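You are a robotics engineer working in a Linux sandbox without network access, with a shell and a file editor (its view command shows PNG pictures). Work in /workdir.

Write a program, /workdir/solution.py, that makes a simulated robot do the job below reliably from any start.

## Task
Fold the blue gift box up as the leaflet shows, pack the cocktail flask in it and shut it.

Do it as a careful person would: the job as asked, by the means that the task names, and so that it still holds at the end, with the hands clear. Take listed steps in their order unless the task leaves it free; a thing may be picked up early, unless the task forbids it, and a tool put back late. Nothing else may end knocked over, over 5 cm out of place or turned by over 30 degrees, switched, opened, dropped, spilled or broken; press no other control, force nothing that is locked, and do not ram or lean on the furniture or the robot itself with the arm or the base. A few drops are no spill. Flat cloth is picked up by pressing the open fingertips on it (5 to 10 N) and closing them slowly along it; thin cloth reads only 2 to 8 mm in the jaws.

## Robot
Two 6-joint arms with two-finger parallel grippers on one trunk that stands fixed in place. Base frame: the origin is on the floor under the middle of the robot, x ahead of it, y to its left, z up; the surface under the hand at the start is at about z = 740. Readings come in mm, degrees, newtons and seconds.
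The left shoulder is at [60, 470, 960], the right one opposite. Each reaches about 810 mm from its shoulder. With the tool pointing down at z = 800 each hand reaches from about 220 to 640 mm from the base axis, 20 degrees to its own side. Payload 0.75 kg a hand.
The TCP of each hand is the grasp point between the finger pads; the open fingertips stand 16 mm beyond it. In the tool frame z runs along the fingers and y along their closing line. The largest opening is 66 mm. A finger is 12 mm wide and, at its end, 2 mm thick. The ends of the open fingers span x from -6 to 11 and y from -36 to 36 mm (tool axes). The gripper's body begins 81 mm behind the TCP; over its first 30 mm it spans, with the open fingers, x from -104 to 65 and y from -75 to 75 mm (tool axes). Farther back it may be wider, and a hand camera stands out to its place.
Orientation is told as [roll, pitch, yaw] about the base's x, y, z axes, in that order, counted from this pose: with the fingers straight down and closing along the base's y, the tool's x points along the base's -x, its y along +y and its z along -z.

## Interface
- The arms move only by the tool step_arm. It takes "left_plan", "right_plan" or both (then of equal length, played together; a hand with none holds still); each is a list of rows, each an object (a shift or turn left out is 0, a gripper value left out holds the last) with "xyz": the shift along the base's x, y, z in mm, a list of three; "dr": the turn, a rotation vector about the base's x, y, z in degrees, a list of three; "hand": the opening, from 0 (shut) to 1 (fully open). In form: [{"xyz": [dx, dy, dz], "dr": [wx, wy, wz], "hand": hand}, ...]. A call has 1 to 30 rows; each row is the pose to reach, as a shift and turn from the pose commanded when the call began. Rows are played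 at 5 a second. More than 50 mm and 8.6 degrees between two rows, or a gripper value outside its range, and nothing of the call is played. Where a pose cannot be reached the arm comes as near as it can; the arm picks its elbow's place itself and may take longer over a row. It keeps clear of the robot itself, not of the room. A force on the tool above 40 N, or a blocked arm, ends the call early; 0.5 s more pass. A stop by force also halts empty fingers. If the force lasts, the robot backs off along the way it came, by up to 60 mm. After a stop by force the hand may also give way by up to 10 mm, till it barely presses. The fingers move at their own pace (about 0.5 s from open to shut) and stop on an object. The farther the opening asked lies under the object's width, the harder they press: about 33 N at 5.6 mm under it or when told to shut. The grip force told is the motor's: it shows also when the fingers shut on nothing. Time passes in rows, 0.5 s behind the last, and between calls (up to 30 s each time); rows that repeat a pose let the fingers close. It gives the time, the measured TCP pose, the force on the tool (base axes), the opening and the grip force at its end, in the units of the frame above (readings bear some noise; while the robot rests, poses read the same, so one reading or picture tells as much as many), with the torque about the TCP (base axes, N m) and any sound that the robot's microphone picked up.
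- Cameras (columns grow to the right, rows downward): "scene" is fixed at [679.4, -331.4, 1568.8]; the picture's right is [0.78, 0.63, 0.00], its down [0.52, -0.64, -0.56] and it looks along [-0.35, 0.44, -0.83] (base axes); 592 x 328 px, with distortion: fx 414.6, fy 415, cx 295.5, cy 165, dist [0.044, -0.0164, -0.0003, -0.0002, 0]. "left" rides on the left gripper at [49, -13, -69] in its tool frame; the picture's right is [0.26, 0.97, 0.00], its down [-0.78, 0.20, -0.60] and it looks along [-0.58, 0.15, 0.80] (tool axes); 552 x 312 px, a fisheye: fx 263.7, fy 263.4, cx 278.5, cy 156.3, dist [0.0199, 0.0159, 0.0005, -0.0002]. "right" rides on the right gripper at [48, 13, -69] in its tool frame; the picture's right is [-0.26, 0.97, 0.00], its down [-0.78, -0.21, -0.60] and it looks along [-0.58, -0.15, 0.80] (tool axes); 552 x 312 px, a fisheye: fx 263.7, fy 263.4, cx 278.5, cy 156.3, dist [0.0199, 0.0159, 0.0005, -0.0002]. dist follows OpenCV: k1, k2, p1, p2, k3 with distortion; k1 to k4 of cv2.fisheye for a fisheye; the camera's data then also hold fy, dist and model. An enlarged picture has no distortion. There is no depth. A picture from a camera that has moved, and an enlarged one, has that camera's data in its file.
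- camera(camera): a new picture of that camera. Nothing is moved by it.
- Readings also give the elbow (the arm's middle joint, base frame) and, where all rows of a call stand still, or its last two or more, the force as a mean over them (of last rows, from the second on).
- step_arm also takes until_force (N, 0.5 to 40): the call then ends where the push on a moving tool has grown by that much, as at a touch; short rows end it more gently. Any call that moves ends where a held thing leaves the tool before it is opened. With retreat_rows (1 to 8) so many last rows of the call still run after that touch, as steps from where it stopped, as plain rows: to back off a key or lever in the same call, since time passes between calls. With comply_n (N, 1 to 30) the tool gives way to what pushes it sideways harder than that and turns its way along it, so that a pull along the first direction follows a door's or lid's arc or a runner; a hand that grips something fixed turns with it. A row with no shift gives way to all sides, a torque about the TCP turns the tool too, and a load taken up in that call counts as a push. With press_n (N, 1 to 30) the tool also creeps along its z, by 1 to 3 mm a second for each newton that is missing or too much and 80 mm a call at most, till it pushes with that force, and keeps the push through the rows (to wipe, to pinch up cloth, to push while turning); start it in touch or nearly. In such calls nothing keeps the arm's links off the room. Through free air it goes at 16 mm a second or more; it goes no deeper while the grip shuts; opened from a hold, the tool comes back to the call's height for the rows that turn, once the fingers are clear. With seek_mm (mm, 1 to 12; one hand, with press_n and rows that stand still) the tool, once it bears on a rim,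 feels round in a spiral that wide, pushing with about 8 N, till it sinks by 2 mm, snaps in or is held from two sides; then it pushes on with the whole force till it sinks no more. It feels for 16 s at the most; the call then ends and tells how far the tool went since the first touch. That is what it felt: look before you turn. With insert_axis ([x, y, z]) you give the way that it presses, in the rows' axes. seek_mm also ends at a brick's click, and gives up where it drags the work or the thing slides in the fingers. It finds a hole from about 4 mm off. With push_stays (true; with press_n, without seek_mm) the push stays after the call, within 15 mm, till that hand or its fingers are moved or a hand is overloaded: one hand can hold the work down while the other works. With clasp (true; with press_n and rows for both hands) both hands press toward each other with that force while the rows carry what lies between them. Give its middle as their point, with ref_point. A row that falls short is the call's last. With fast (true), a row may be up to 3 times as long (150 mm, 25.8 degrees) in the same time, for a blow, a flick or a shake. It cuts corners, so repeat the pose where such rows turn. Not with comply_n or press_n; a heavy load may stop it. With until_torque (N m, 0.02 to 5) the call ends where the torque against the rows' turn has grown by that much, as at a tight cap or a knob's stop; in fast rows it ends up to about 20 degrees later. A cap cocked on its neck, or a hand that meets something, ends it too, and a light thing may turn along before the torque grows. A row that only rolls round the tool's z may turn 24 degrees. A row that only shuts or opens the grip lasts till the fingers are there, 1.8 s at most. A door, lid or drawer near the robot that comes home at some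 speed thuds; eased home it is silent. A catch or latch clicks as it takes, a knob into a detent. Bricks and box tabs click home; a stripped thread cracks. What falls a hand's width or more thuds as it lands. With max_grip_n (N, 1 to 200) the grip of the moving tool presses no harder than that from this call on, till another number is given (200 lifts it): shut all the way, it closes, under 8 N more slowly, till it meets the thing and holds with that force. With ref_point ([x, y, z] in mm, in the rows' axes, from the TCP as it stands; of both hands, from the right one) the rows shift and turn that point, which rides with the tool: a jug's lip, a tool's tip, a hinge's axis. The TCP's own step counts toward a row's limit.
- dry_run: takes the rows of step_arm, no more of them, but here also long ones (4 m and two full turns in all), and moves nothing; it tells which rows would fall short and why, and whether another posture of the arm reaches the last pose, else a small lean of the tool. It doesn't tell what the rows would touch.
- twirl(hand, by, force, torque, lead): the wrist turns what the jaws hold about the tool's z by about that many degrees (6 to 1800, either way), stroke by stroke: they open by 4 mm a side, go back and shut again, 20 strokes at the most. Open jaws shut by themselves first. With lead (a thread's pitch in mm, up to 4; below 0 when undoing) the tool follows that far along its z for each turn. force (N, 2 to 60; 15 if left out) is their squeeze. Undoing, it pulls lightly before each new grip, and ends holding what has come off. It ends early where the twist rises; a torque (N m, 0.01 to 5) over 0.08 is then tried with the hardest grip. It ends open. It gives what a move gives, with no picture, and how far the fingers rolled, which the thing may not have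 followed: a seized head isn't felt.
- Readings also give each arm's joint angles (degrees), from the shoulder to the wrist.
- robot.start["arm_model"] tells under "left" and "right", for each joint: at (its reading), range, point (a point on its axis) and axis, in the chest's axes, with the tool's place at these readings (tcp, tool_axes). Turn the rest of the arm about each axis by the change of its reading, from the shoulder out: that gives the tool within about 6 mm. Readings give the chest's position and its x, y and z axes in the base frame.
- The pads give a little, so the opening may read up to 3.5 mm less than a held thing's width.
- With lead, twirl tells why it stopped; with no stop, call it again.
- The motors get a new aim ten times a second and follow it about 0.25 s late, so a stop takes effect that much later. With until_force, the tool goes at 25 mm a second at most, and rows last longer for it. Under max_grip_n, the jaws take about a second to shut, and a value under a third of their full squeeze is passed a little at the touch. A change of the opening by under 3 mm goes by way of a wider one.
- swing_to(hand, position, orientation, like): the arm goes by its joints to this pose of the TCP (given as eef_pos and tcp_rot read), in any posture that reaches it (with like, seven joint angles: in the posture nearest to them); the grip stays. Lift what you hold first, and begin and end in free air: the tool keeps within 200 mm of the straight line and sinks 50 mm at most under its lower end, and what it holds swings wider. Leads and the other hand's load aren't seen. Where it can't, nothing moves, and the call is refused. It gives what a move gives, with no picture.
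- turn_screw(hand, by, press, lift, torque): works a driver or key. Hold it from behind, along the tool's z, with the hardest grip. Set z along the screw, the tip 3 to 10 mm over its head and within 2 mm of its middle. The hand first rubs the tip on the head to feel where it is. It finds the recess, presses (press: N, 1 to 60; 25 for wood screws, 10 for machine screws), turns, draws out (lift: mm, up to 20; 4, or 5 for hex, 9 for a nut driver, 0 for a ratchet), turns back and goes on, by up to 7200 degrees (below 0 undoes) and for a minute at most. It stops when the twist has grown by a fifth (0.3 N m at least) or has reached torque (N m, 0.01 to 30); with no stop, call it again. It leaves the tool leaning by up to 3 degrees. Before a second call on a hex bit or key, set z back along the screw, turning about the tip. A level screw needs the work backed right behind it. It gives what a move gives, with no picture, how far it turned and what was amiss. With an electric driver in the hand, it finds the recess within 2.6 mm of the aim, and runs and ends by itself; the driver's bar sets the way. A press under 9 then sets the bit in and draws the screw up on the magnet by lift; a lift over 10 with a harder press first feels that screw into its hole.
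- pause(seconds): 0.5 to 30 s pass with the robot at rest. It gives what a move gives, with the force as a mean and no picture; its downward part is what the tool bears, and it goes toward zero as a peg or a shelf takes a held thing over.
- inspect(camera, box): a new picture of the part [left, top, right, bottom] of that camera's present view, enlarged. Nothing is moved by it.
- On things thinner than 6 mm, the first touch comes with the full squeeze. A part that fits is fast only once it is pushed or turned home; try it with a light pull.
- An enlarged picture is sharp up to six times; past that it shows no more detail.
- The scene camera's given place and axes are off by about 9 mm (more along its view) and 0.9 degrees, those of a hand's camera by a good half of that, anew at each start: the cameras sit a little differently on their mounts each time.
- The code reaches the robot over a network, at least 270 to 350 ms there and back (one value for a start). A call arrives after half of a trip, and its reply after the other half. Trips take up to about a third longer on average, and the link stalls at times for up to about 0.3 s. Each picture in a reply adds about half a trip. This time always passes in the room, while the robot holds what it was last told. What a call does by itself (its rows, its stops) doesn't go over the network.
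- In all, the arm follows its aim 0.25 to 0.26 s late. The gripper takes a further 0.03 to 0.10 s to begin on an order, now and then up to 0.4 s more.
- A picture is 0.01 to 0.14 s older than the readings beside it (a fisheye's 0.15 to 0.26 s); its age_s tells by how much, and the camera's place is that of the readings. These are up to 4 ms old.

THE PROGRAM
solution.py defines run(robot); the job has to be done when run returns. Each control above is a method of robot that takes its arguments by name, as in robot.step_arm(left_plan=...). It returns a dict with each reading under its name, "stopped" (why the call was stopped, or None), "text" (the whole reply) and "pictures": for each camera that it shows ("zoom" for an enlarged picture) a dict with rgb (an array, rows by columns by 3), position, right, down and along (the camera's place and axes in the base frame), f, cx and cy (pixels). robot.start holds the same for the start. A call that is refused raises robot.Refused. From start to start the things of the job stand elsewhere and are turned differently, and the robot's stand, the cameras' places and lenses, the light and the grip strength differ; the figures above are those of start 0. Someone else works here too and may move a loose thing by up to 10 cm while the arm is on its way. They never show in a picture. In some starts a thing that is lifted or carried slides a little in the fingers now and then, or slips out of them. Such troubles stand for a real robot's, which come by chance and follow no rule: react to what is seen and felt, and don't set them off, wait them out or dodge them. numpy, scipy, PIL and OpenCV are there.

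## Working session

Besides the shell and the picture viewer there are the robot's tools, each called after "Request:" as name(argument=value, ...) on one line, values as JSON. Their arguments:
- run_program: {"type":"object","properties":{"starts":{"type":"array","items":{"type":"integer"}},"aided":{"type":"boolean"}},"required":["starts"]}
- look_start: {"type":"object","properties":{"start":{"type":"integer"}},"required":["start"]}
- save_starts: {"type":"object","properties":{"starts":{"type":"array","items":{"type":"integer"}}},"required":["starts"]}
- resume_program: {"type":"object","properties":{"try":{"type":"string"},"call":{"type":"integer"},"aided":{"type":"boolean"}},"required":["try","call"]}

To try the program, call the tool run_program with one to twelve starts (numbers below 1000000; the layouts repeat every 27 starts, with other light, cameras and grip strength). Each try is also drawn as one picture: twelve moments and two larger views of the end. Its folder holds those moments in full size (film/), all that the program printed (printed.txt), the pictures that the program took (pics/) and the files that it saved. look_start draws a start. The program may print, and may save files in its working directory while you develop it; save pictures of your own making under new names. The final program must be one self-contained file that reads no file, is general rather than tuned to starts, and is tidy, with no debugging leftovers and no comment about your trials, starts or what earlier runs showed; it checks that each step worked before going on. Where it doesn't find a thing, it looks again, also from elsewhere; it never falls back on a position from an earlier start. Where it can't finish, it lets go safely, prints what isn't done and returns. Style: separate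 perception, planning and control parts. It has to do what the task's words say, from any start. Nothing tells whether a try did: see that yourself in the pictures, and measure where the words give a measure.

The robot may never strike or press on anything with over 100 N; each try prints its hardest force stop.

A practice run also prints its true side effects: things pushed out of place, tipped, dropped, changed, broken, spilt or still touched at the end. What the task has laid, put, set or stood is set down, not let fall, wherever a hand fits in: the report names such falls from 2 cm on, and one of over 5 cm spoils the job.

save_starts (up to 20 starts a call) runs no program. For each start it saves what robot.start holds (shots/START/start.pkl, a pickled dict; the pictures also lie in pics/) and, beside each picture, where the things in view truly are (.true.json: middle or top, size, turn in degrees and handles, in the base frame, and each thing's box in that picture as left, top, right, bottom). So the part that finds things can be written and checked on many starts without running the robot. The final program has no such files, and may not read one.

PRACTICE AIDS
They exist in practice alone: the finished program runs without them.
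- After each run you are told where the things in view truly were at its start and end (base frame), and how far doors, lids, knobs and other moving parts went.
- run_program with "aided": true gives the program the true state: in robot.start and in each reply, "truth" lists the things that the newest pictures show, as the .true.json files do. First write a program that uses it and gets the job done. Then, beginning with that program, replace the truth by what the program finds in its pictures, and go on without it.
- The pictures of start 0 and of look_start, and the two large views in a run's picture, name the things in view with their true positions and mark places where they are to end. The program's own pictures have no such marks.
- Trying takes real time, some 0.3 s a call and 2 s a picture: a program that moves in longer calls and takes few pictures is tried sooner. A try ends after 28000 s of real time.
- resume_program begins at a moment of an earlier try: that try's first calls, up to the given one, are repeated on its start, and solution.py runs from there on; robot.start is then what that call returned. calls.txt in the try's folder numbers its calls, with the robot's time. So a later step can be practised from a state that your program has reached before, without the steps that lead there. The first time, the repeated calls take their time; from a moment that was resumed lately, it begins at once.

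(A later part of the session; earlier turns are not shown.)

```bash
cd /workdir && cat src/e_ctrl.py devtools.py dev.py mock.py
```

```text
# ----------------------------------------------------------------------------
# Control: arms that follow true fingertip poses in spite of offsets and friction
# ----------------------------------------------------------------------------
FRICTION = np.radians([0.16, 0.78, 0.39, 0.18, 0.18, 0.2])
STIFFNESS = 1000.0 * vec(90, 240, 250, 25, 70, 12)
SAG = np.radians([0.0, -2.25, -1.65, -9.0, -4.0, 0.0]) / 1000.0
ROWS_PER_CALL = 30


class Trouble(Exception):
    """A step did not work."""


def rows_between(hand, first, second):
    """How many rows the robot needs from one set of joint angles to another."""
    (a, a_axes), (b, b_axes) = forward(hand, first), forward(hand, second)
    return 1 + int(max(np.linalg.norm(b - a) / 46.0, np.linalg.norm(turn_of(b_axes @ a_axes.T)) / 8.3))


class Arm:
    def __init__(self, hand):
        self.hand = hand
        self.build = Build(hand)
        self.bias = np.zeros(6)
        self.slip = np.zeros(6)
        self.push = np.zeros(6)
        self.q = self.gap = self.command = self.goal = self.q_goal = self.q_command = self.load = None
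        self.sure = False

    def read(self, reply):
        q = np.radians(np.delete(reply[self.hand + "_joint angles"], 2))
        q[[0, 3, 5]] *= -SIDE[self.hand]
        axes = from_rpy(reply[self.hand + "_tcp_rot"])
        self.read_pose = np.asarray(reply[self.hand + "_eef_pos"]) + TIP * axes[:, 2], axes
        tip, model_axes = forward(self.hand, q)
        weight = vec(1, 1, 1, 60, 60, 60)
        error = np.r_[self.read_pose[0] - TIP * axes[:, 2] - tip + TIP * model_axes[:, 2],
                      np.radians(turn_of(axes @ model_axes.T))] * weight
        jac = jacobian(self.hand, q) * weight[:, None]
        self.q = q + np.linalg.solve(jac.T @ jac + 60.0 ** 2 * np.eye(6), jac.T @ error)
        self.gap = reply[self.hand + "_finger_gap"]
        self.force = np.asarray(reply[self.hand + "_ft_force"])

    @property
    def pose(self):
        return self.build.pose(self.q)

    @property
    def offset(self):
        return self.build.offset

    @property
    def tip(self):
        return self.pose[0]

    @property
    def shape(self):
        return Shape(self.hand, self.q + self.offset, self.gap)

    def restart(self, command=None):
        """Forget the goal, after the robot has set the commanded pose itself."""
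        self.sure = command is not None
        self.command = command or forward(self.hand, self.q + self.sag(self.q))
        self.q_command = inverse(self.hand, *self.command, self.q)
        self.goal, self.q_goal = self.pose, self.q.copy()
        self.push = np.zeros(6)
        self.slip = np.clip((self.q_command - self.q - self.sag(self.q)) / FRICTION, -1, 1)

    def calibrate(self, build):
        self.build, self.goal = build, build.pose(self.q_goal)

    def sag(self, q):
        jac = jacobian(self.hand, q)
        centre = -125.0 * forward(self.hand, q)[1][:, 2]
        return -SAG * (jac[2] + np.cross(jac[3:].T, centre)[:, 2]) + self.bias

    def joints_for(self, tip, axes, near):
        q = inverse(self.hand, *self.build.inward(tip, axes), near + self.offset)
        if q is None or np.any(q - self.offset < JOINT_MIN) or np.any(q - self.offset > JOINT_MAX):
            raise Trouble("the %s arm cannot reach %s" % (self.hand, np.round(tip)))
        return q - self.offset

    def commands(self, rows, free):
        """Joint commands for rows of (tip, axes, gap, push), led by friction, sag and load."""
        out, last, slip = [], self.q if free else self.q_goal, self.slip
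        for tip, axes, gap, push, lead, joints in rows:
            q = self.joints_for(tip, axes, last) if joints is None else joints - self.offset
            load = jacobian(self.hand, q).T @ push / STIFFNESS
            slip = lead * np.clip(slip + (q - last) / (0.08 * FRICTION), -1, 1)
            out.append((q + self.sag(q) + load + slip * FRICTION, q, slip, gap))
            last = q
        return out

    def learn(self, q_before):
        """Update the joint bias from a move through free air."""
        lead = self.q_command - self.q - self.sag(self.q)
        moved = (self.q - q_before) * self.slip > np.radians(0.12)
        rest = lead - np.clip(lead, -FRICTION, FRICTION)
        self.bias += np.where(moved, 0.6 * (lead - self.slip * FRICTION), 0.8 * rest)

    def stiffness(self, direction):
        """Newtons for each mm that the fingertips are pushed that way."""
        return 1 / ((direction @ jacobian(self.hand, self.q)[:3]) ** 2 / STIFFNESS).sum()


class Rig:
    """Both arms and the link to the robot."""

    def __init__(self, robot):
        self.robot = robot
        self.arms = {hand: Arm(hand) for hand in HANDS}
        self.clicks = 0
        self.take(robot.start)
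        for arm in self.arms.values():
            arm.restart()

    def take(self, reply):
        self.reply = reply
        if "left_eef_pos" in reply:
            for arm in self.arms.values():
                arm.read(reply)
        return reply

    def call(self, name, **arguments):
        reply = self.take(getattr(self.robot, name)(**arguments))
        self.clicks += any(line.startswith("heard") and "click" in line for line in reply["text"].splitlines())
        return reply

    def grip(self, hand, gap, rows=3, **options):
        """Move the fingers alone."""
        self.call("step_arm", **{hand + "_plan": [{"hand": gap / MAX_GAP}] * rows}, **options)
        if self.reply["stopped"]:
            self.arms[hand].restart()
        return not self.reply["stopped"]

    def swing(self, hand, joints):
        """Go by the joints, through free air, to true joint angles; this also fixes the commanded pose."""
        arm = self.arms[hand]
        q = joints - arm.offset
        command = forward(hand, q + arm.sag(q))
        angles = np.degrees(q)
        angles[[0, 3, 5]] *= -SIDE[hand]
        self.call("swing_to", hand=hand, position=(command[0] - TIP * command[1][:, 2]).tolist(),
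                  orientation=to_rpy(command[1]).tolist(), like=np.insert(angles, 2, 0.0).tolist())
        arm.restart(None if self.reply["stopped"] else command)

    def rows_for(self, paths, step, swivel):
        rows = {hand: [] for hand in paths}
        state = {hand: (*self.arms[hand].goal, None, self.arms[hand].push) for hand in paths}
        for i in range(max(len(path) for path in paths.values())):
            legs, count = {}, 1
            for hand, path in paths.items():
                way, (tip, axes, gap, push) = path[min(i, len(path) - 1)], state[hand]
                state[hand] = (tip if way.tip is None else np.asarray(way.tip, float),
                               axes if way.axes is None else way.axes, way.gap, way.push)
                shift, spin = state[hand][0] - tip, turn_of(state[hand][1] @ axes.T)
                legs[hand] = tip, axes, push, shift, spin, not way.rest
                count = max(count, way.rows if i < len(path) else 1, int(np.ceil(np.linalg.norm(shift) / step - 0.01)),
                            int(np.ceil(np.linalg.norm(spin) / swivel - 0.01)))
            for hand, (tip, axes, push, shift, spin, lead) in legs.items():
                for f in np.arange(1, count + 1) / count:
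                    rows[hand].append((tip + f * shift, turn(f * spin) @ axes, state[hand][2],
                                       push + f * (state[hand][3] - push), lead, None))
        return rows

    def move(self, paths, step=25.0, swivel=5.0, free=(), **options):
        """Run both hands' waypoints together. `free` names the hands that touch nothing."""
        paths = {h: p if isinstance(p, list) else [p] for h, p in paths.items()}
        return self.play(self.rows_for(paths, step, swivel), free, **options)

    def play(self, rows, free, **options):
        """Send rows to the robot; False if it stopped on the way."""
        arms = [self.arms[hand] for hand in rows]
        commands = [arm.commands(rows[arm.hand], arm.hand in free) for arm in arms]
        steps, last = [], [arm.q_command for arm in arms]
        for row in zip(*commands):
            count = max(rows_between(arm.hand, q, c[0]) for arm, q, c in zip(arms, last, row))
            steps += [[(q + (c[0] - q) * k / count, c[3]) for q, c in zip(last, row)] for k in range(1, count + 1)]
            last = [c[0] for c in row]
        before = [c[-2][1] if len(c) > 1 else arm.q for arm, c in zip(arms, commands)]
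        for first in range(0, len(steps), ROWS_PER_CALL):
            part = steps[first:first + ROWS_PER_CALL]
            plans = {arm.hand + "_plan": [self.row(arm, *step[i]) for step in part] for i, arm in enumerate(arms)}
            reply = self.call("step_arm", **plans, **options)
            if reply["stopped"] or "out of reach" in reply["text"]:
                for arm in arms:
                    arm.restart()
                return False
            for arm, (q, _) in zip(arms, part[-1]):
                arm.q_command, arm.command = q, forward(arm.hand, q)
        for arm, path, q_before in zip(arms, commands, before):
            arm.goal, arm.push = rows[arm.hand][-1][:2], rows[arm.hand][-1][3]
            arm.q_goal, arm.slip = path[-1][1:3]
            if arm.hand in free and arm.sure:
                arm.learn(q_before)
        return True

    def insist(self, hand, tip, axes, push=(0, 0, 0), times=2, most=8.0):
        """Aim beyond a pose by as much as the soft joints fall short of it."""
        arm = self.arms[hand]
        for _ in range(times):
            miss, twist = tip - arm.tip, turn_of(axes @ arm.pose[1].T)
            aim = arm.goal[0] + miss * min(1, most / (np.linalg.norm(miss) + 1e-6))
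            self.move({hand: Way(aim, turn(twist) @ arm.goal[1], push=push, rows=2)})

    def travel(self, hand, way, things, bend=1, **options):
        """Go to a waypoint through free air, round the things and the other arm."""
        arm = self.arms[hand]
        if not arm.sure:
            self.swing(hand, arm.q + arm.offset)
        end = posture(hand, *arm.build.inward(way.tip, way.axes), bend, -4)
        gap = arm.gap if way.gap is None else way.gap
        line = None if end is None else plan_route(hand, arm.q_goal + arm.offset, end, gap,
                                                   self.arms[OTHER[hand]].shape, things, arm.load)
        if line is None:
            raise Trouble("no free way for the %s arm to %s" % (hand, np.round(way.tip)))
        if line[-1][4] * arm.q[4] < 0:
            straight = [i for i, q in enumerate(line) if abs(abs(q[4]) - BENT_WRIST) < 1e-6]
            self.follow(hand, line[:straight[0] + 1], None, **options)
            self.swing(hand, line[straight[-1]])
            line = line[straight[-1]:]
        self.follow(hand, line, way.gap, **options)

    def follow(self, hand, line, gap, **options):
        arm = self.arms[hand]
        rows = [(*arm.build.pose(q - arm.offset), gap if 3 * i >= len(line) - 1 else None, np.zeros(6), True, q)
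                for i, q in enumerate(line)]
        if not self.play({hand: rows}, [hand], **options):
            raise Trouble("the %s arm was stopped on its way" % hand)

    @staticmethod
    def row(arm, q, gap):
        tip, axes = forward(arm.hand, q)
        shift = tip - TIP * axes[:, 2] - arm.command[0] + TIP * arm.command[1][:, 2]
        row = {"xyz": shift.tolist(), "dr": turn_of(axes @ arm.command[1].T).tolist()}
        if gap is not None:
            row["hand"] = float(np.clip(gap / MAX_GAP, 0, 1))
        return row


import os,time,traceback,io,copy
L,R='left','right'
def tangles(r): return {t['name'][14:]:t['now'] for t in r.get('truth',[]) if 'now' in t}
def tthing(r,n):
    for t in r.get('truth',[]):
        if t['name']==n: return t
MID={'base':(0,0),'back wall':(77,0),'front wall':(-76.8,0),'lid':(152.3,0),'tuck flap':(224.3,0)}
for _n,_s in SIDE.items():
    for _k,_v in{'back ear':(75.6,107.15),'front ear':(-75.7,107.15),'inner wall':(0,170.9),'lid wing':(153.4,95.25),'outer wall':(0,114.05),'wall top':(0,142.9)}.items(): MID[_n+' '+_k]=(_v[0],_s*_v[1])
class TRUE: angles={};frame=None;tilt=0;flask=None;last={};out=None
def absorb(r):
    TRUE.angles.update(tangles(r));t=tthing(r,'blue gift box');f=tthing(r,'cocktail flask')
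    if f: TRUE.flask=f
    if not t: return
    TRUE.frame=Frame(*t['centre'][:2],wrap(t['yaw']+90));TRUE.tilt=t['tilt']
    T={t['name'][14:] or 'base':t['centre'] for t in r['truth'] if t['name'].startswith('blue') and 'centre' in t}
    b0=Box(Frame(0,0,0),TRUE.angles);ks=[k for k in T if k in MID]
    if len(ks)<4 or TRUE.tilt>2: return
    a=np.array([b0.place(k,(*MID[k],1.5))[:2] for k in ks]);b=np.array([T[k][:2] for k in ks],float)
    th=np.angle(((b-b.mean(0))@[1,1j]*np.conj((a-a.mean(0))@[1,1j])).sum())
    TRUE.frame=Frame(*(b.mean(0)-rot_z(th)[:2,:2]@a.mean(0)),np.degrees(th))
def tbox(): return Box(TRUE.frame,TRUE.angles)
def abbr(k): return ''.join(w[0] for w in k.split())
_take=Rig.take
def _dtake(g,r):
    absorb(r);g.t=r.get('t',getattr(g,'t',0));g.ncalls=getattr(g,'ncalls',-1)+1;return _take(g,r)
Rig.take=_dtake
def say(*a):
    if TRUE.out is None: TRUE.out=open('log.txt','a')
    print(*a,file=TRUE.out,flush=True)
def _note(j,t,h=None):
    g=j.rig;r=g.reply;F=TRUE.frame or j.box.frame;s=''
    if h: A=g.arms[h];s='%s %s e%s %.1f F%s g%.1f'%(h[0],F.local(A.tip).round(),F.local(A.tip)-F.local(A.goal[0]),np.linalg.norm(turn_of(A.pose[1]@A.goal[1].T)),(A.force@F.axes).round(),A.gap);s+=' Q%s'%np.degrees(A.q-A.q_goal).round() if np.abs(A.q-A.q_goal).max()>.1 else ''
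    now={abbr(k):round(v) for k,v in TRUE.angles.items()};ch=[]
    if TRUE.frame: now.update(x=round(F.origin[0]),y=round(F.origin[1]),h=round(F.heading),t=TRUE.tilt)
        if abs(v-TRUE.last.get(k,0))>1: ch.append('%s=%d'%(k,v));TRUE.last[k]=v
    say('%d %s'%(g.ncalls,t),s,*ch,r.get('stopped') or '',*[l for l in r['text'].split('\n') if 'sound' in l or 'heard' in l or 'short' in l])
Worker.note=_note
_Shot=Shot.__init__
def _shot(s,camera,picture,arm=None):
    _Shot(s,camera,picture,arm);s.raw=dict(camera=camera,lens=s.view.lens,png=cv2.imencode('.png',picture['rgb'])[1],position=s.position,axes=s.axes,q=getattr(s,'q',None));s.view.raw=s.raw
Shot.__init__=_shot
def unraw(d):
    s=Shot(d['camera'],{**d['lens'],'rgb':cv2.imdecode(d['png'],1)});s.position,s.axes,s.q=d['position'],d['axes'],d['q'];s.view.rgb=cv2.imdecode(d['png'],1);return s
def pack(b): return b.frame.params(),dict(b.angles)
def unpack(p): return Box(Frame(*p[0]),p[1])
def diff(a,b,names=()):
    d=a.frame.params()-b.frame.params();d[2]=wrap(d[2]);return '%s '%d+' '.join('%s%+.0f'%(abbr(k),a.angles[k]-b.angles[k]) for k in PANELS if k in names or abs(a.angles[k]-b.angles[k])>12)
MODE=dict(truth=True)
_views=Eyes.views
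def _dviews(e,*a,**k):
    e.last=_views(e,*a,**k);return e.last
Eyes.views=_dviews
_find=Worker.find_box
def _dfind(j,guess,spread,doubts):
    t=time.process_time();mock=type(j.rig.robot).__name__=='Mock'
    if mock: return guess
    box=_find(j,guess,spread,doubts);T=tbox() if TRUE.frame else box
    pickle.dump(dict(shots=[v.raw for v in j.eyes.last],mounts=j.eyes.mounts.numbers,guess=pack(guess),spread=spread,doubts=doubts,true=pack(T),found=pack(box),tilt=TRUE.tilt,arms={h:(a.q+a.offset,a.gap) for h,a in j.arms.items()}),open('look_%03d.pkl'%j.rig.ncalls,'wb'))
    j.note('LOOK %s %s %.1fs'%(''.join(v.raw['camera'][0] for v in j.eyes.last),diff(box,T,doubts) if TRUE.frame else (box.frame.params(),{abbr(k):round(box.angles[k]) for k in doubts}),time.process_time()-t))
    return T if MODE['truth'] else box
Worker.find_box=_dfind
def _dcal(shots,box):
    pickle.dump(dict(shots=[s.raw for s in shots],box=pack(box),true=TRUE.frame and pack(tbox())),open('cal.pkl','wb'))
    r=calibrate(shots,box)
    if TRUE.frame: say('free cal',diff(r[1],tbox()),r[2],r[0].numbers)
    return calibrate(shots,tbox(),(.1,.1,.05)) if MODE['truth'] else r
Job.calibrate=staticmethod(_dcal)
_ff=Job.find_flask
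def _dff(j):
    if type(j.rig.robot).__name__=='Mock': return j.world.flask
    f=_ff(j);pickle.dump(dict(shots=[v.raw for v in j.eyes.last],mounts=j.eyes.mounts.numbers,true=TRUE.flask),open('flask_%03d.pkl'%j.rig.ncalls,'wb'))
    if TRUE.flask: d=f.params()-(*TRUE.flask['centre'][:2],TRUE.flask['yaw']);d[2]=wrap(d[2]);j.note('FLASK %s err %s'%(f.params(),d))
    return f
Job.find_flask=_dff
def state(j):
    return dict(arms={h:dict(vars(a)) for h,a in j.arms.items()},box=pack(j.box),held=j.held,places={k:p.params() for k,p in j.places.items()},mounts=j.eyes.mounts.numbers,first={k:s.raw for k,s in j.eyes.first.items()},
        world=(j.world.outline,j.world.leaflet.params(),j.world.flask and j.world.flask.params()),true=dict(TRUE.angles),n=j.rig.ncalls)
def checkpoint(name):
    f=getattr(Job,name)
    def g(j,*a):
        tag='_'.join([name,*[str(x) for x in a if isinstance(x,str)]])
        if j.box: pickle.dump(state(j),open('ck_%03d_%s.pkl'%(j.rig.ncalls,tag),'wb'))
        say('== %s call %d t=%.0f'%(tag,j.rig.ncalls,j.rig.t));TRUE.stage=tag;return f(j,*a)
    setattr(Job,name,g)
for _n in 'survey clear_table raise_wall prepare_side raise_flap lock_sides pack_flask fold_wings shut_lid'.split(): checkpoint(_n)
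def resume(robot,run,call):
    d=pickle.load(open(glob.glob('/workdir/runs/%s*/ck_%03d_*.pkl'%(run,call))[0],'rb'));j=Job.__new__(Job);TRUE.angles.update(d['true'])
    j.rig=Rig(robot);j.rig.ncalls=d['n'];j.arms,j.move=j.rig.arms,j.rig.move;j.eyes=Eyes.__new__(Eyes);j.eyes.rig=j.rig;j.eyes.mounts=Mounts(d['mounts']);j.eyes.first={k:unraw(v) for k,v in d['first'].items()}
    for h,a in j.arms.items(): vars(a).update(d['arms'][h])
    j.box,j.held,j.places=unpack(d['box']),d['held'],{k:Frame(*p) for k,p in d['places'].items()};w=d['world'];j.world=World(w[0],Frame(*w[1]),None if w[2] is None else Frame(*w[2]));return j
def attempt(f):
    t=time.time()
    try: f();r='DONE'
    except Exception as e: say(traceback.format_exc());r='%s: %s'%(type(e).__name__,e)
    say('END',r);print(getattr(TRUE,'stage',''),r,'%.0f s real'%(time.time()-t))
def why(hand,plan,box,other=None,bend=1,lim=6,skip=()):
    q=None;gap=0
    for name,ways in plan:
        for w in ways if isinstance(ways,list) else []:
            q=posture(hand,w.tip,w.axes,bend) if q is None else inverse(hand,w.tip,w.axes,q)
            if q is None: print(name,'unreachable');continue
            gap=gap if w.gap is None else w.gap;sh=Shape(hand,q,gap);d={abbr(k):sh.distance((lambda p:p[p[:,2]>748])(box.points([k]))) for k in PANELS if not any(u in k for u in skip)}
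            d['rob']=sh.distance_to_robot()-10;d['j']=joint_room(q)+3;d['tab']=sh.points[(sh.points-sh.tip)@sh.axes[:,2]<-31][:,2].min()-743
            if other: d['arm']=sh.distance_to_arm(other)
            if min(d.values())<lim: print('  ',name,{k:round(v) for k,v in d.items() if v<lim},np.degrees(q).round() if d['j']<lim else '')
import sys,pickle,glob
for _f in sorted(glob.glob('/workdir/src/*.py')): exec(compile(open(_f).read(),_f,'exec'))
np.set_printoptions(suppress=True,precision=1,linewidth=200)
exec(compile(open('/workdir/devtools.py').read(),'/workdir/devtools.py','exec'))
# offline kinematic stand-in for the robot: python3 mock.py START [file]
import sys,pickle,json,os,copy,runpy
exec(open('/workdir/dev.py').read())
class Mock:
    class Refused(Exception): pass
    def __init__(s,st,grip=None):
        d='/workdir/shots/%d/'%(st%27);s.start=pickle.load(open(d+'start.pkl','rb'))
        s.start['truth']=json.load(open(d+'pics/000_scene.true.json'))['things']
        s.a={h:Arm(h) for h in HANDS};s.t=0;s.n=0;s.trace=[]
        for a in s.a.values(): a.read(s.start);a.restart();a.hand_cmd=1
    def reply(s):
        r={'stopped':None,'text':'','t':s.t,'truth':s.start['truth'],'pictures':{}};s.n+=1
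        for h,a in s.a.items():
            p,R=forward(h,a.q);q=np.degrees(a.q);q[[0,3,5]]*=-SIDE[h]
            r.update({h+'_eef_pos':p-16*R[:,2],h+'_tcp_rot':to_rpy(R),h+'_joint angles':np.insert(q,2,0),h+'_finger_gap':a.gap,h+'_ft_force':np.zeros(3),h+'_torque':np.zeros(3),h+'_finger_force':0})
        return r
    def go(s,a,p,R,near=None):
        q=inverse(a.hand,p,R,a.q if near is None else near)
        if q is None: print('MOCK: out of reach',a.hand,p);return
        q=q-a.sag(q);a.q=q-np.clip(q-a.q,-FRICTION,FRICTION)
    def step_arm(s,left_plan=None,right_plan=None,**k):
        n=len(left_plan or right_plan);assert n<=30
        last={h:(np.zeros(3),np.eye(3)) for h in HANDS};base={h:s.a[h].command for h in HANDS}
        for i in range(n):
            for h,pl in zip(HANDS,(left_plan,right_plan)):
                if not pl: continue
                a=s.a[h];r=pl[i];d=np.array(r.get('xyz',(0.,0,0)));T=turn(r.get('dr',(0,0,0)));m=3 if k.get('fast') else 1
                if np.linalg.norm(d-last[h][0])>50*m or np.linalg.norm(turn_of(T@last[h][1].T))>8.6*m: raise s.Refused('row too long %s %d'%(h,i))
                last[h]=d,T;R=T@base[h][1];p=base[h][0]-16*base[h][1][:,2]+d+16*R[:,2]
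                s.go(a,p,R);a.command=p,R
                if 'hand' in r:a.gap=66*r['hand']
            s.trace.append((s.n,{h:(a.q.copy(),a.gap) for h,a in s.a.items()}))
        s.t+=.2*n+.9;return s.reply()
    def swing_to(s,hand,position,orientation,like):
        a=s.a[hand];R=from_rpy(orientation);p=np.array(position)+16*R[:,2];q=np.radians(np.delete(like,2));q[[0,3,5]]*=-SIDE[hand]
        s.go(a,p,R,q);a.command=p,R;s.t+=2;return s.reply()
    def restore(s,g):
        for h,a in g.arms.items(): vars(s.a[h]).update(copy.deepcopy(vars(a)))
        if os.path.exists('/workdir/tmp/mockbox.txt'): s.setbox(*eval(open('/workdir/tmp/mockbox.txt').read()))
        g.reply=s.reply()
    def setbox(s,p,ang={}):
        s.ang={**getattr(s,'ang',{}),**ang};s.start['truth']=[dict(name='blue gift box',centre=[p[0],p[1],741],yaw=p[2]-90,tilt=0)]+[dict(name='blue gift box '+k,now=v) for k,v in s.ang.items()]
    def pause(s,seconds): s.t+=seconds;return s.reply()
    def camera(s,camera,**k):
        r=s.reply();r['pictures']={camera:s.start['pictures'][camera],'zoom':s.start['pictures'][camera]};return r
    inspect=camera
if __name__=='__main__':
    st=int(sys.argv[1]);d='/tmp/mock_start%d'%st;os.system('rm -rf '+d);os.makedirs(d,exist_ok=True);os.chdir(d)
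    m=Mock(st);truth=m.start['truth'];LEAF=pickle.load(open('/workdir/tmp/leaf.pkl','rb'));m.reply0=m.reply
    def rep():
        r=m.reply0();r['truth']=[];return r
    m.reply=rep;j=Job(m);B=tbox();TRUE.frame=None;TRUE.angles={}
    Job.calibrate=staticmethod(lambda shots,box:(Mounts(),B,1.0))
    def fw(j,views):
        f=TRUE.flask;ff=Frame(*f['centre'][:2],f['yaw']);turned=LEAF[st][2]>-70
        j.world=World(np.array([[[120,146]],[[800,-424]],[[800,620]],[[120,620]]] if turned else [[[190,-480]],[[800,-480]],[[800,620]],[[190,620]]],'f4'),Frame(*LEAF[st]),ff)
    Job.find_world=fw;Job.expect_grip=lambda *a:0;Job.has_flask=lambda *a:True;Job.flask_is_packed=lambda j:True
    _r=Worker.run
    def run_(j,hand,steps):
        _r(j,hand,steps);names=[n for n,_ in steps]
        if 'gripped' in names: j.arms[hand].gap=max(j.arms[hand].gap,2)
        if 'shut' in names: j.rig.clicks+=1
        if 'drawn' in names and j.world.flask and hand=='left' and j.box.angles['back wall']<5: f=j.world.flask;j.world=j.world.with_flask(Frame(f.origin[0]-35,f.origin[1]+25,f.heading-45))
    Worker.run=run_
    attempt(j.do);print('MOCK %d: %d calls %.0f s'%(st,m.n,m.t))
```

```bash
cd /workdir && cat src/f_job.py
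```

```text
# ----------------------------------------------------------------------------
# The job
# ----------------------------------------------------------------------------
STILL, TOUCHED, PUSHED, LOST = (2.0, 2.0, 0.8), (6.0, 6.0, 3.0), (14.0, 14.0, 8.0), (70.0, 70.0, 25.0)
SLIDE_MISSES = ((7, 0, 0), (-7, 0, 0), (0, 0, 3), (0, 0, -3))
ROCKS = ((6, 0), (14, 10), (14, -6), (18, 0), (20, 10), (20, -8), (24, 0), (24, 12), (26, 0))


class Worker:
    """What the hands and eyes can do, and what they know of the things."""

    def __init__(self, robot):
        self.rig = Rig(robot)
        self.eyes = Eyes(self.rig)
        self.arms, self.move = self.rig.arms, self.rig.move
        self.box = self.world = self.held = None
        self.places = {}

    def things(self):
        return np.vstack([self.box.points(), self.world.points])

    def around(self, hand):
        return np.vstack([self.world.points, self.arms[OTHER[hand]].shape.points])

    def go(self, hand, way, bend=1):
        self.rig.travel(hand, way, self.things(), bend, max_grip_n=200)

    def watch(self, hand, distance=400.0, azimuth=100.0):
        """Take the hand out of the way, to where its camera sees the box."""
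        way = watch_way(hand, self.box.frame(0, 0, 45), np.vstack([self.box.points(), self.around(hand)]), distance, azimuth)
        if np.linalg.norm(way.tip - self.arms[hand].tip) > 25:
            self.go(hand, way)

    def look(self, spread=TOUCHED, loose=None):
        """Find the box anew. `loose` gives the creases that may have changed: (expected angle or None, doubt)."""
        loose = loose or {}
        guess = self.box.changed({name: angle for name, (angle, _) in loose.items() if angle is not None})
        doubts = {name: doubt for name, (_, doubt) in loose.items()}
        self.box = self.find_box(guess, spread, doubts)

    def find_box(self, guess, spread, doubts):
        views = self.eyes.views(guess.points(), 30 + 2 * spread[0])
        box = locate_box(views, guess, spread, doubts)[0]
        if agreement(views, box) < 0.7:
            views = self.eyes.views(guess.points(), 140)
            box = locate_box(views, guess, LOST, doubts)[0]
        return box

    def approach(self, task):
        """Bring the hand to the start of a task, see that the box is still there, and return the option chosen."""
        for _ in range(3):
            option, room = task.best(self.box, self.around(task.hand), 5.0)
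            self.note("%s room %.0f" % (option, room))
            if room < -20:
                raise Trouble("the %s hand has no room for its work" % task.hand)
            self.go(task.hand, task.plan(self.box, option)[0][1][0], task.bend)
            before = self.box.points()
            if not self.held:
                self.look(STILL)
            if np.abs(self.box.points() - before).max() < 12:
                return option
        raise Trouble("the box does not stay in its place")

    def run(self, hand, steps):
        for name, ways in steps:
            if not isinstance(ways, list):
                done = self.rig.grip(hand, ways)
            else:
                done = self.move({hand: ways}, step=12, free=[hand] * (name == "near"))
                if not done and "held thing" in str(self.rig.reply["stopped"]):
                    done = self.move({hand: ways[-1]}, step=12)
            self.note(name, hand)
            if not done and "force" in str(self.rig.reply["stopped"]):
                raise Trouble("the %s hand met something" % hand)

    def prepare(self, task):
        """Approach a task; its steps, from where the hand then is."""
        option = self.approach(task)
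        return task.plan(self.box, option)[bool(self.held):]

    def perform(self, task):
        self.run(task.hand, self.prepare(task))

    def back_off(self, hand, distance=60.0):
        tip, axes = self.arms[hand].goal
        self.move({hand: [Way(tip), Way(tip + 6 * UP), Way(tip + 6 * UP - distance * axes[:, 2])]})

    def attach(self, hand):
        """From now on the box goes where this hand goes."""
        self.held = hand, *self.arms[hand].pose

    def holding(self, frame=None, lift=0.0, **more):
        """The holding hand's pose with the box in this frame."""
        (_, tip, axes), now = self.held, self.box.frame
        frame = frame or now
        return Way(frame(now.local(tip)) + lift * UP, frame.axes @ now.axes.T @ axes, **more)

    def turned_hold(self, point, rotation, **more):
        """The holding hand's pose, turned about a point of the box's frame."""
        (_, tip, axes), frame = self.held, self.box.frame
        turned = turn(frame.dir(rotation))
        return Way(frame(point) + turned @ (tip - frame(point)), turned @ axes, **more)

    def tilt_front_wall(self, angle):
        way = self.turned_hold(PANELS["front wall"].hinge, (0, angle - self.box.angles["front wall"], 0), push=-14 * UP, rows=3)
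        self.held, self.box = (self.held[0], way.tip, way.axes), self.box.changed({"front wall": angle})
        self.move({self.held[0]: way})

    def carry_box(self, target):
        hand, there = self.held[0], self.holding(target, rows=2)
        self.move({hand: [self.holding(lift=3), self.holding(target, lift=3)]}, step=15, swivel=4)
        self.move({hand: there})
        self.held, self.box = (hand, there.tip, there.axes), self.box.changed(frame=target)
        self.move({hand: self.holding(push=-20 * UP, rest=True, rows=3)})
        self.note("carried", hand)

    def let_go(self, gap=34.0):
        hand, self.held = self.held[0], None
        self.move({hand: Way(*self.arms[hand].pose, push=-2 * UP, rest=True, rows=2)})
        self.rig.grip(hand, gap, 2)
        self.back_off(hand, 70)


class Job(Worker):
    def do(self):
        self.survey()
        self.clear_table()
        for wall in ("back", "front"):
            self.raise_wall(wall)
        for hand in HANDS:
            self.prepare_side(hand)
        self.lock_sides()
        self.pack_flask()
        self.fold_wings()
        self.shut_lid()

    # -- finding everything --------------------------------------------------
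    def survey(self):
        """Find the things roughly, then calibrate arms and cameras on the flat blank and find them well."""
        views = [shot.view for shot in self.eyes.first.values()]
        self.box = search_blank(views)
        self.find_world(views)
        for _ in range(3):
            for hand in HANDS:
                self.watch(hand, 520)
            shots = [self.eyes.shot(camera) for camera in CAMERAS]
            self.box = search_blank([shot.view for shot in shots] + views)
            for hand in HANDS:
                for way in survey_ways(hand, self.box.frame(50, 0, 0), self.world.fixed, self.arms[OTHER[hand]].shape):
                    self.go(hand, way)
                    shots.append(self.eyes.shot(hand))
                self.watch(hand, 520)
            shots.append(self.eyes.zoom(self.box.points(), 70))
            mounts, box, agreeing = self.calibrate(shots, search_blank([shot.view for shot in shots]))
            self.note("calibrated %.2f %s" % (agreeing, mounts.numbers))
            if agreeing > 0.75:
                self.eyes.mounts, self.box = mounts, box
                for hand, arm in self.arms.items():
                    arm.calibrate(mounts.builds[hand])
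                return self.find_world([mounts.view(shot) for shot in shots])
        raise Trouble("the flat box was not found")

    calibrate = staticmethod(calibrate)

    def find_world(self, views):
        leaflet, shown = search_leaflet(views[:3] + views[3::3])
        flask, seen = search_flask(views)
        standing = np.vstack([self.box.points(["base"]), flask_points(flask)[:45 * (seen > 0.5)]])
        self.world = World(table_outline(views, standing), leaflet, flask if seen > 0.5 else None)
        self.note("leaflet %s %.2f flask %s %.2f" % (leaflet.params(), shown, flask.params(), seen))

    def find_flask(self):
        """Look for the flask where it was, then all over the table, also from other sides."""
        for attempt in range(4):
            near = self.world.flask if attempt == 0 else None
            if attempt > 1:
                for hand in HANDS:
                    self.go(hand, watch_way(hand, vec(480, -50, TABLE_Z), np.vstack([self.box.points(), self.around(hand)]),
                                            450, 50 * attempt))
            area = MAP_CELLS[::20, ::20].reshape(-1, 3) + TABLE_Z * UP
            views = self.eyes.views(flask_points(near) if near else area, 110)
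            flask, seen = search_flask(views, near and near.origin)
            if seen > 0.6:
                self.world = self.world.with_flask(flask)
                return flask
        raise Trouble("the flask was not found")

    # -- the flask -----------------------------------------------------------
    def clear_table(self):
        """Choose where the box will lie for each part of the job, and take the flask out of the way."""
        empty = self.world.with_flask(None)
        self.places = {name: stage.find_place(empty, SLIDE_MISSES * ("wall" in name)) for name, stage in STAGES.items()}
        self.note("places %s" % [place.params() for place in self.places.values()])
        boxes = [Box(place, STAGES[name].work[0][0]) for name, place in self.places.items()]
        boxes += [box.changed(frame=frame) for box, stage in ((self.box, "back wall"), (boxes[0].changed(BACK_UP), "front wall"))
                  for frame in slide_path(box, self.places[stage], empty)]
        self.park_flask(boxes)

    def park_flask(self, boxes):
        """See that the flask lies clear of these boxes, where the right hand can take it to pack it."""
        tray, ground, margin = Box(self.places["lid"], TRAY), ground_of(boxes), 42.0
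        for attempt in range(10):
            flask, world = self.find_flask(), self.world
            packable = packing_grip(flask, tray, np.vstack([world.fixed, tray.raised()]))[1] >= 0
            if packable and flask_margin(flask, ground) > margin - 9:
                return
            things = np.vstack([world.fixed, self.box.raised()])
            hand, (grip, room) = "right", flask_grip("right", flask, things)
            if room >= 2 - attempt:
                place = find_parking(grip, ground, margin, tray, world)
                if place is None:
                    margin -= 12
                    continue
            else:
                hand, (grip, room) = "left", flask_grip("left", flask, things)
                place = room >= 2 - attempt and find_relay(grip, world)
            if not place:
                (hand, *option), room = nudge_move(flask, things)
                if room >= -3:
                    self.run(hand, self.reach_for_flask(hand, lambda flask: nudge_plan(flask, hand, *option)))
            elif self.pick_flask(hand, grip):
                self.put_flask(hand, put_plan(place, *grip), place)
            self.watch(hand, 520)
        raise Trouble("the flask could not be brought to a good place")

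    def reach_for_flask(self, hand, maker):
        """Go to the start of the plan that maker(flask) gives; that plan after a close look, or none if the flask has moved."""
        before = self.world.flask
        self.go(hand, maker(before)[0][1][0])
        flask = self.find_flask()
        self.note("flask at %s" % flask.params())
        return maker(flask) if np.abs(flask_points(flask) - flask_points(before)).max() < 20 else []

    def pick_flask(self, hand, grip):
        arm, plan = self.arms[hand], self.reach_for_flask(hand, lambda flask: pick_plan(flask, *grip))
        self.run(hand, plan)
        if plan and self.has_flask(hand):
            tip, axes = plan[2][1][0].tip, plan[2][1][0].axes
            arm.load = (flask_points(self.world.flask) - 12 * UP - tip) @ axes
            self.world = self.world.with_flask(None)
            return True
        self.rig.grip(hand, MAX_GAP)
        return False

    def has_flask(self, hand):
        return abs(self.arms[hand].gap - FLASK_SIZE[1]) < 5

    def put_flask(self, hand, plan, place=None):
        try:
            self.go(hand, plan[0][1][0])
        except Trouble:
            if self.has_flask(hand):
                raise
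        kept = self.has_flask(hand)
        self.run(hand, plan[1:] if kept else [("free", MAX_GAP)])
        self.arms[hand].load, self.world = None, self.world.with_flask(place if kept else None)
        return kept

    def pack_flask(self):
        for _ in range(4):
            self.look(STILL)
            self.park_flask([self.box])
            (lean, flip), _ = packing_grip(self.world.flask, self.box, np.vstack([self.world.fixed, self.box.raised()]))
            if self.pick_flask("right", (lean, 0, 0, flip)):
                self.put_flask("right", pack_plan(self.box, lean, flip))
            self.watch("right")
            self.look()
            if self.flask_is_packed():
                return
        raise Trouble("the flask is not in the box")

    def flask_is_packed(self):
        self.watch("right", 300, 160)
        flask, seen = search_flask(self.eyes.views(self.box.points(["base"]), 60), self.box.frame.origin, CARD)
        corners = self.box.frame.local(flask_points(flask))
        self.note("packed %s %.2f" % (np.abs(corners).max(0), seen))
        self.watch("right")
        return seen > 0.4 and np.all(np.abs(corners[:, :2]) < (56, 86))

    # -- front and back wall -------------------------------------------------
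    def raise_wall(self, wall):
        name, ear = wall + " wall", "left %s ear" % wall
        for _ in range(6):
            self.place_box(name)
            if self.box.angles[ear] < 12 and self.box.angles[name] < 12:
                self.pinch_ear(wall)
                self.watch("left", 300)
                self.look(TOUCHED, {ear: (18, 12)})
                if self.box.angles[ear] < 12:
                    continue
            self.fold_wall(wall)
            self.watch("left")
            self.look(PUSHED, {name: (78, 20), ear: (0, 15), "right %s ear" % wall: (0, 15), "lid": (None, 3), "back wall": (None, 4)}
                      | {name: (78, 20)})
            if self.box.angles[name] > 66:
                return
        raise Trouble("the %s did not stay up" % name)

    def place_box(self, name):
        """Slide the box until it lies well for this stage."""
        stage, target = STAGES[name], self.places[name]
        for attempt in range(7):
            if stage.room(self.box.frame, self.world) >= stage.room(target, self.world) - 1 - attempt:
                return
            path = slide_path(self.box, target, self.world)
            hand, option, count = slide_move(self.box, path, self.world)
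            if hand is None:
                break
            self.watch(OTHER[hand], 520)
            self.slide(hand, option, path[:count])
            self.watch(hand)
            self.look(PUSHED, {"back wall": (None, 4)} if self.box.angles["back wall"] > 10 else {})
        raise Trouble("the box could not be slid to a good place")

    def slide(self, hand, option, path):
        """Press two fingertips on the card and take the box along."""
        self.perform(Task(hand, press_plan, [option], enough=0))
        if np.abs(self.box.frame.params() - path[0].params()).max() < 15:
            ways = [press_plan(self.box.changed(frame=frame), hand, *option)[-1][1][0] for frame in path[1:]]
            self.move({hand: [Way(way.tip, way.axes, push=-10 * UP) for way in ways]}, step=15)
            self.rig.insist(hand, *self.arms[hand].goal, push=-8 * UP, most=14)
            self.move({hand: Way(*self.arms[hand].pose, push=-3 * UP, rest=True, rows=3)})
            self.box = self.box.changed(frame=path[-1])
            self.note("slid to %s" % path[-1].params(), hand)
        self.back_off(hand)

    def pinch_ear(self, wall, force=24.0):
        """Press one finger before the ear's crease, close the other on its edge and tilt the hand."""
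        arm, steps = self.arms["left"], self.prepare(pinch_task(wall))
        pinch = Pinch(self.box, "left", wall)
        way, inner = pinch.way, pinch.inner
        self.run("left", steps[:-1])
        self.move({"left": [way(2.3, inner, 4), way(2, inner, 2.5, rest=True), way(2, inner, 2.5, force=force, rest=True, rows=3)]}, step=4)
        self.move({"left": way(2, inner + 1, 2.5, 63, force, gap=40, rest=True, rows=5)}, max_grip_n=9)
        inner = pinch.along(arm)
        self.note("shut %.1f" % inner, "left")
        for lean in (3, 10, 18, 28, 40, pinch.tilt):
            self.move({"left": way(-lean, inner, 3, arm.gap - 0.5, force * (1 - lean / 150))}, swivel=2.5)
            self.note("tilt %d" % lean, "left")
            if arm.gap < 41:
                break
        span = arm.gap
        self.move({"left": [way(-lean, inner, 5, span, gap=span + 3.5, rows=2), way(-lean, inner, 14, span, gap=MAX_GAP),
                            way(-lean / 2, inner, 70, span)]}, max_grip_n=200)

    def fold_wall(self, wall):
        """The right hand holds the base down while the left raises the wall by its ear."""
        self.perform(hold_task(wall))
        self.attach("right")
        self.approach(wall_task(wall))
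        steps = wall_plan(self.box, "left", wall)
        self.run("left", steps[1:5])
        gripped = self.arms["left"].gap > 0.8
        if gripped:
            self.move({"left": steps[5][1]})
            self.box = self.box.changed({wall + " wall": 72})
        self.held = None
        self.back_off("right", 110)
        self.watch("right")
        if gripped:
            self.move({"left": steps[6][1]})
            self.note("over", "left")
            self.rig.call("pause", seconds=15)
            self.move({"left": steps[7][1]})
            self.move({"left": steps[8][1]})
        else:
            self.rig.grip("left", 45)
            self.run("left", steps[:1])

    # -- ears and side walls -------------------------------------------------
    def prepare_side(self, hand):
        """With the other hand on the front wall, fold this side's ears in and raise its flap."""
        self.take_front_wall(OTHER[hand], self.places[hand + " flap"])
        for wall in ("front", "back"):
            self.fold_ear(hand, wall)
        self.raise_flap(hand)
        if hand == "left":
            self.let_go()
            self.watch("right")
            self.look(TOUCHED, {"front wall": (None, 5), "back wall": (None, 4)})

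    def take_front_wall(self, hand, target):
        """Grip the front wall from above and carry the box to the target."""
        there, holding = self.box.changed(frame=target), front_hold_task(hand)
        task = front_grip_task(hand)
        task.options = sorted(task.options, key=lambda option: -min(holding.room(there, self.world.points, option, 4),
                                                                    task.room(self.box, self.world.points, option, 4)))[:1]
        self.perform(task)
        self.expect_grip(hand, 0.8, "the front wall")
        self.attach(hand)
        self.tilt_front_wall(76)
        self.carry_box(target)
        self.look(TOUCHED, {"back wall": (None, 5), **{"%s %s ear" % (OTHER[hand], wall): (None, 8) for wall in ("front", "back")}})

    def expect_grip(self, hand, least, what):
        if self.arms[hand].gap < least:
            raise Trouble("the %s hand missed %s" % (hand, what))

    def fold_ear(self, hand, wall):
        name = "%s %s ear" % (hand, wall)
        for _ in range(3):
            self.perform(ear_task(hand, wall))
            self.watch(hand, 280)
            self.look(TOUCHED, {name: (78, 15), "back wall": (None, 6)})
            if self.box.angles[name] > 66:
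                return
        raise Trouble("the %s did not stay in" % name)

    def raise_flap(self, hand):
        """Tip the box so that a finger gets under the side flap, raise the flap and crease it over the ears."""
        holder, names, left = self.held[0], flap_of(hand), hand == "left"
        for _ in range(3):
            steps = self.prepare(side_task(hand, SideFlap.raising))
            tipped = self.turned_hold(vec(0, -194 if left else 90, 0), (7 if left else -10, 0, 0), rows=3)
            self.move({holder: [self.holding(rows=2), tipped]})
            self.note("tipped", holder)
            self.run(hand, steps[:2])
            self.move({holder: [self.holding(rows=4), self.holding(push=-18 * UP, rows=2)], hand: steps[2][1]})
            self.run(hand, steps[3:])
            self.box = self.box.changed(flap_angles(hand, 48, 34, 15))
            self.watch(hand, 330, 125)
            self.look(TOUCHED, {names[0]: (48, 15), names[1]: (34, 12), names[2]: (15, 8), "back wall": (None, 6)})
            if self.box.angles[names[0]] > 30:
                return
        raise Trouble("the %s side did not stay up" % hand)

    def lock_sides(self):
        """Roll both inner walls in until their tabs click; the other hand holds the box meanwhile."""
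        steps = self.prepare(side_task("right", SideFlap.rolling))
        self.run("right", steps[:1])
        self.tilt_front_wall(93)
        self.let_go()
        self.box = self.box.changed({"front wall": 84})
        self.perform(draw_task("left"))
        self.box = self.box.changed({"back wall": 91})
        self.attach("left")
        self.roll_side("right", steps[1:])
        self.let_go()
        self.box = self.box.changed({"back wall": 87, "front wall": 87})
        self.watch("left")
        self.attach("right")
        self.look(TOUCHED, {"back wall": (87, 3), "lid": (None, 4)})
        self.carry_box(self.places["left roll"])
        self.look(TOUCHED, {name: (None, 5) for name in flap_of("left")[:2]})
        self.roll_side("left", self.prepare(side_task("left", SideFlap.rolling)))
        self.let_go(24)
        self.watch("right")
        self.attach("left")
        self.look(TOUCHED, {"back wall": (87, 3), "lid": (None, 4)})
        self.carry_box(self.places["lid"])
        self.let_go(24)
        self.watch("left")
        self.look(TOUCHED, {"back wall": (87, 3), "lid": (None, 4)})

    def roll_side(self, hand, steps):
        """Curl the raised flap over the ears, squeeze it and rock it downward until the tab clicks into its slot."""
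        frame, clicks = self.box.frame, self.rig.clicks
        self.run(hand, steps + [("shut", 0)])
        tip, axes = frame(frame.local(self.arms[hand].tip)[0], SIDE[hand] * 85, 16), steps[-1][1][-1].axes
        for force, lean in ROCKS:
            if self.rig.clicks > clicks:
                break
            self.move({hand: Way(tip, turn(frame.dir(SIDE[hand] * lean, 0, 0)) @ axes, push=-force * UP, rows=3)})
            self.note("rock %d %d" % (force, lean), hand)
        self.move({hand: Way(tip, axes, push=-12 * UP, rest=True, rows=2)})
        if self.rig.clicks == clicks:
            raise Trouble("the tab of the %s wall did not click" % hand)
        self.box = self.box.changed(flap_angles(hand, 90, 85, 95, 90, 90))

    # -- the lid -------------------------------------------------------------
    def fold_wings(self):
        for hand in HANDS[::-1]:
            name = hand + " lid wing"
            self.perform(side_grip_task(OTHER[hand]))
            self.expect_grip(OTHER[hand], 5, "the side wall")
            self.attach(OTHER[hand])
            self.carry_box(self.places["lid"])
            self.look(TOUCHED, {"back wall": (None, 3), "lid": (None, 4)})
            for _ in range(3):
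                self.fold_wing(hand)
                self.box = self.box.changed({name: 86})
                self.watch(hand, 330, 140)
                self.look(TOUCHED, {name: (86, 12), "back wall": (88, 3), "lid": (None, 4)})
                if self.box.angles[name] > 81:
                    break
            else:
                raise Trouble("the %s did not stay in" % name)
            self.let_go(30)
            self.watch(OTHER[hand])
            self.look()

    def fold_wing(self, hand, peak=170.0):
        """Push a wing of the lid round with the fingertips, well past the right angle."""
        arm, force = self.arms[hand], 2.0
        option = self.approach(wing_task(hand))
        wing = Wing(self.box, hand, *option)
        steps = wing.plan(peak)
        self.run(hand, steps[1:2])
        for angle in np.linspace(12, peak, 8):
            way, normal = wing.on(angle, force), wing.normal(angle)
            self.run(hand, [("wing", [way])])
            force = np.clip(force + 0.8 * (way.tip - arm.tip) @ normal * arm.stiffness(normal), 2.0, 6.0 if angle < 110 else 3.5)
        self.run(hand, steps[3:])

    def shut_lid(self):
        self.perform(tuck_task("left"))
        self.box = self.box.changed({"tuck flap": 55})
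        self.watch("left")
        self.look(TOUCHED, {"tuck flap": (55, 12), "back wall": (89, 3), "lid": (None, 5)})
        self.perform(lid_task("left"))
        self.box = self.box.changed({"lid": 88, "tuck flap": 90})
        self.watch("left")
        self.look(PUSHED, {"lid": (85, 15), "back wall": (90, 2)})
        if self.box.angles["lid"] + self.box.angles["back wall"] < 174:
            raise Trouble("the lid did not stay shut")


def run(robot):
    job = Job(robot)
    try:
        job.do()
    except (Trouble, robot.Refused) as trouble:
        print("Not done:", trouble)
```

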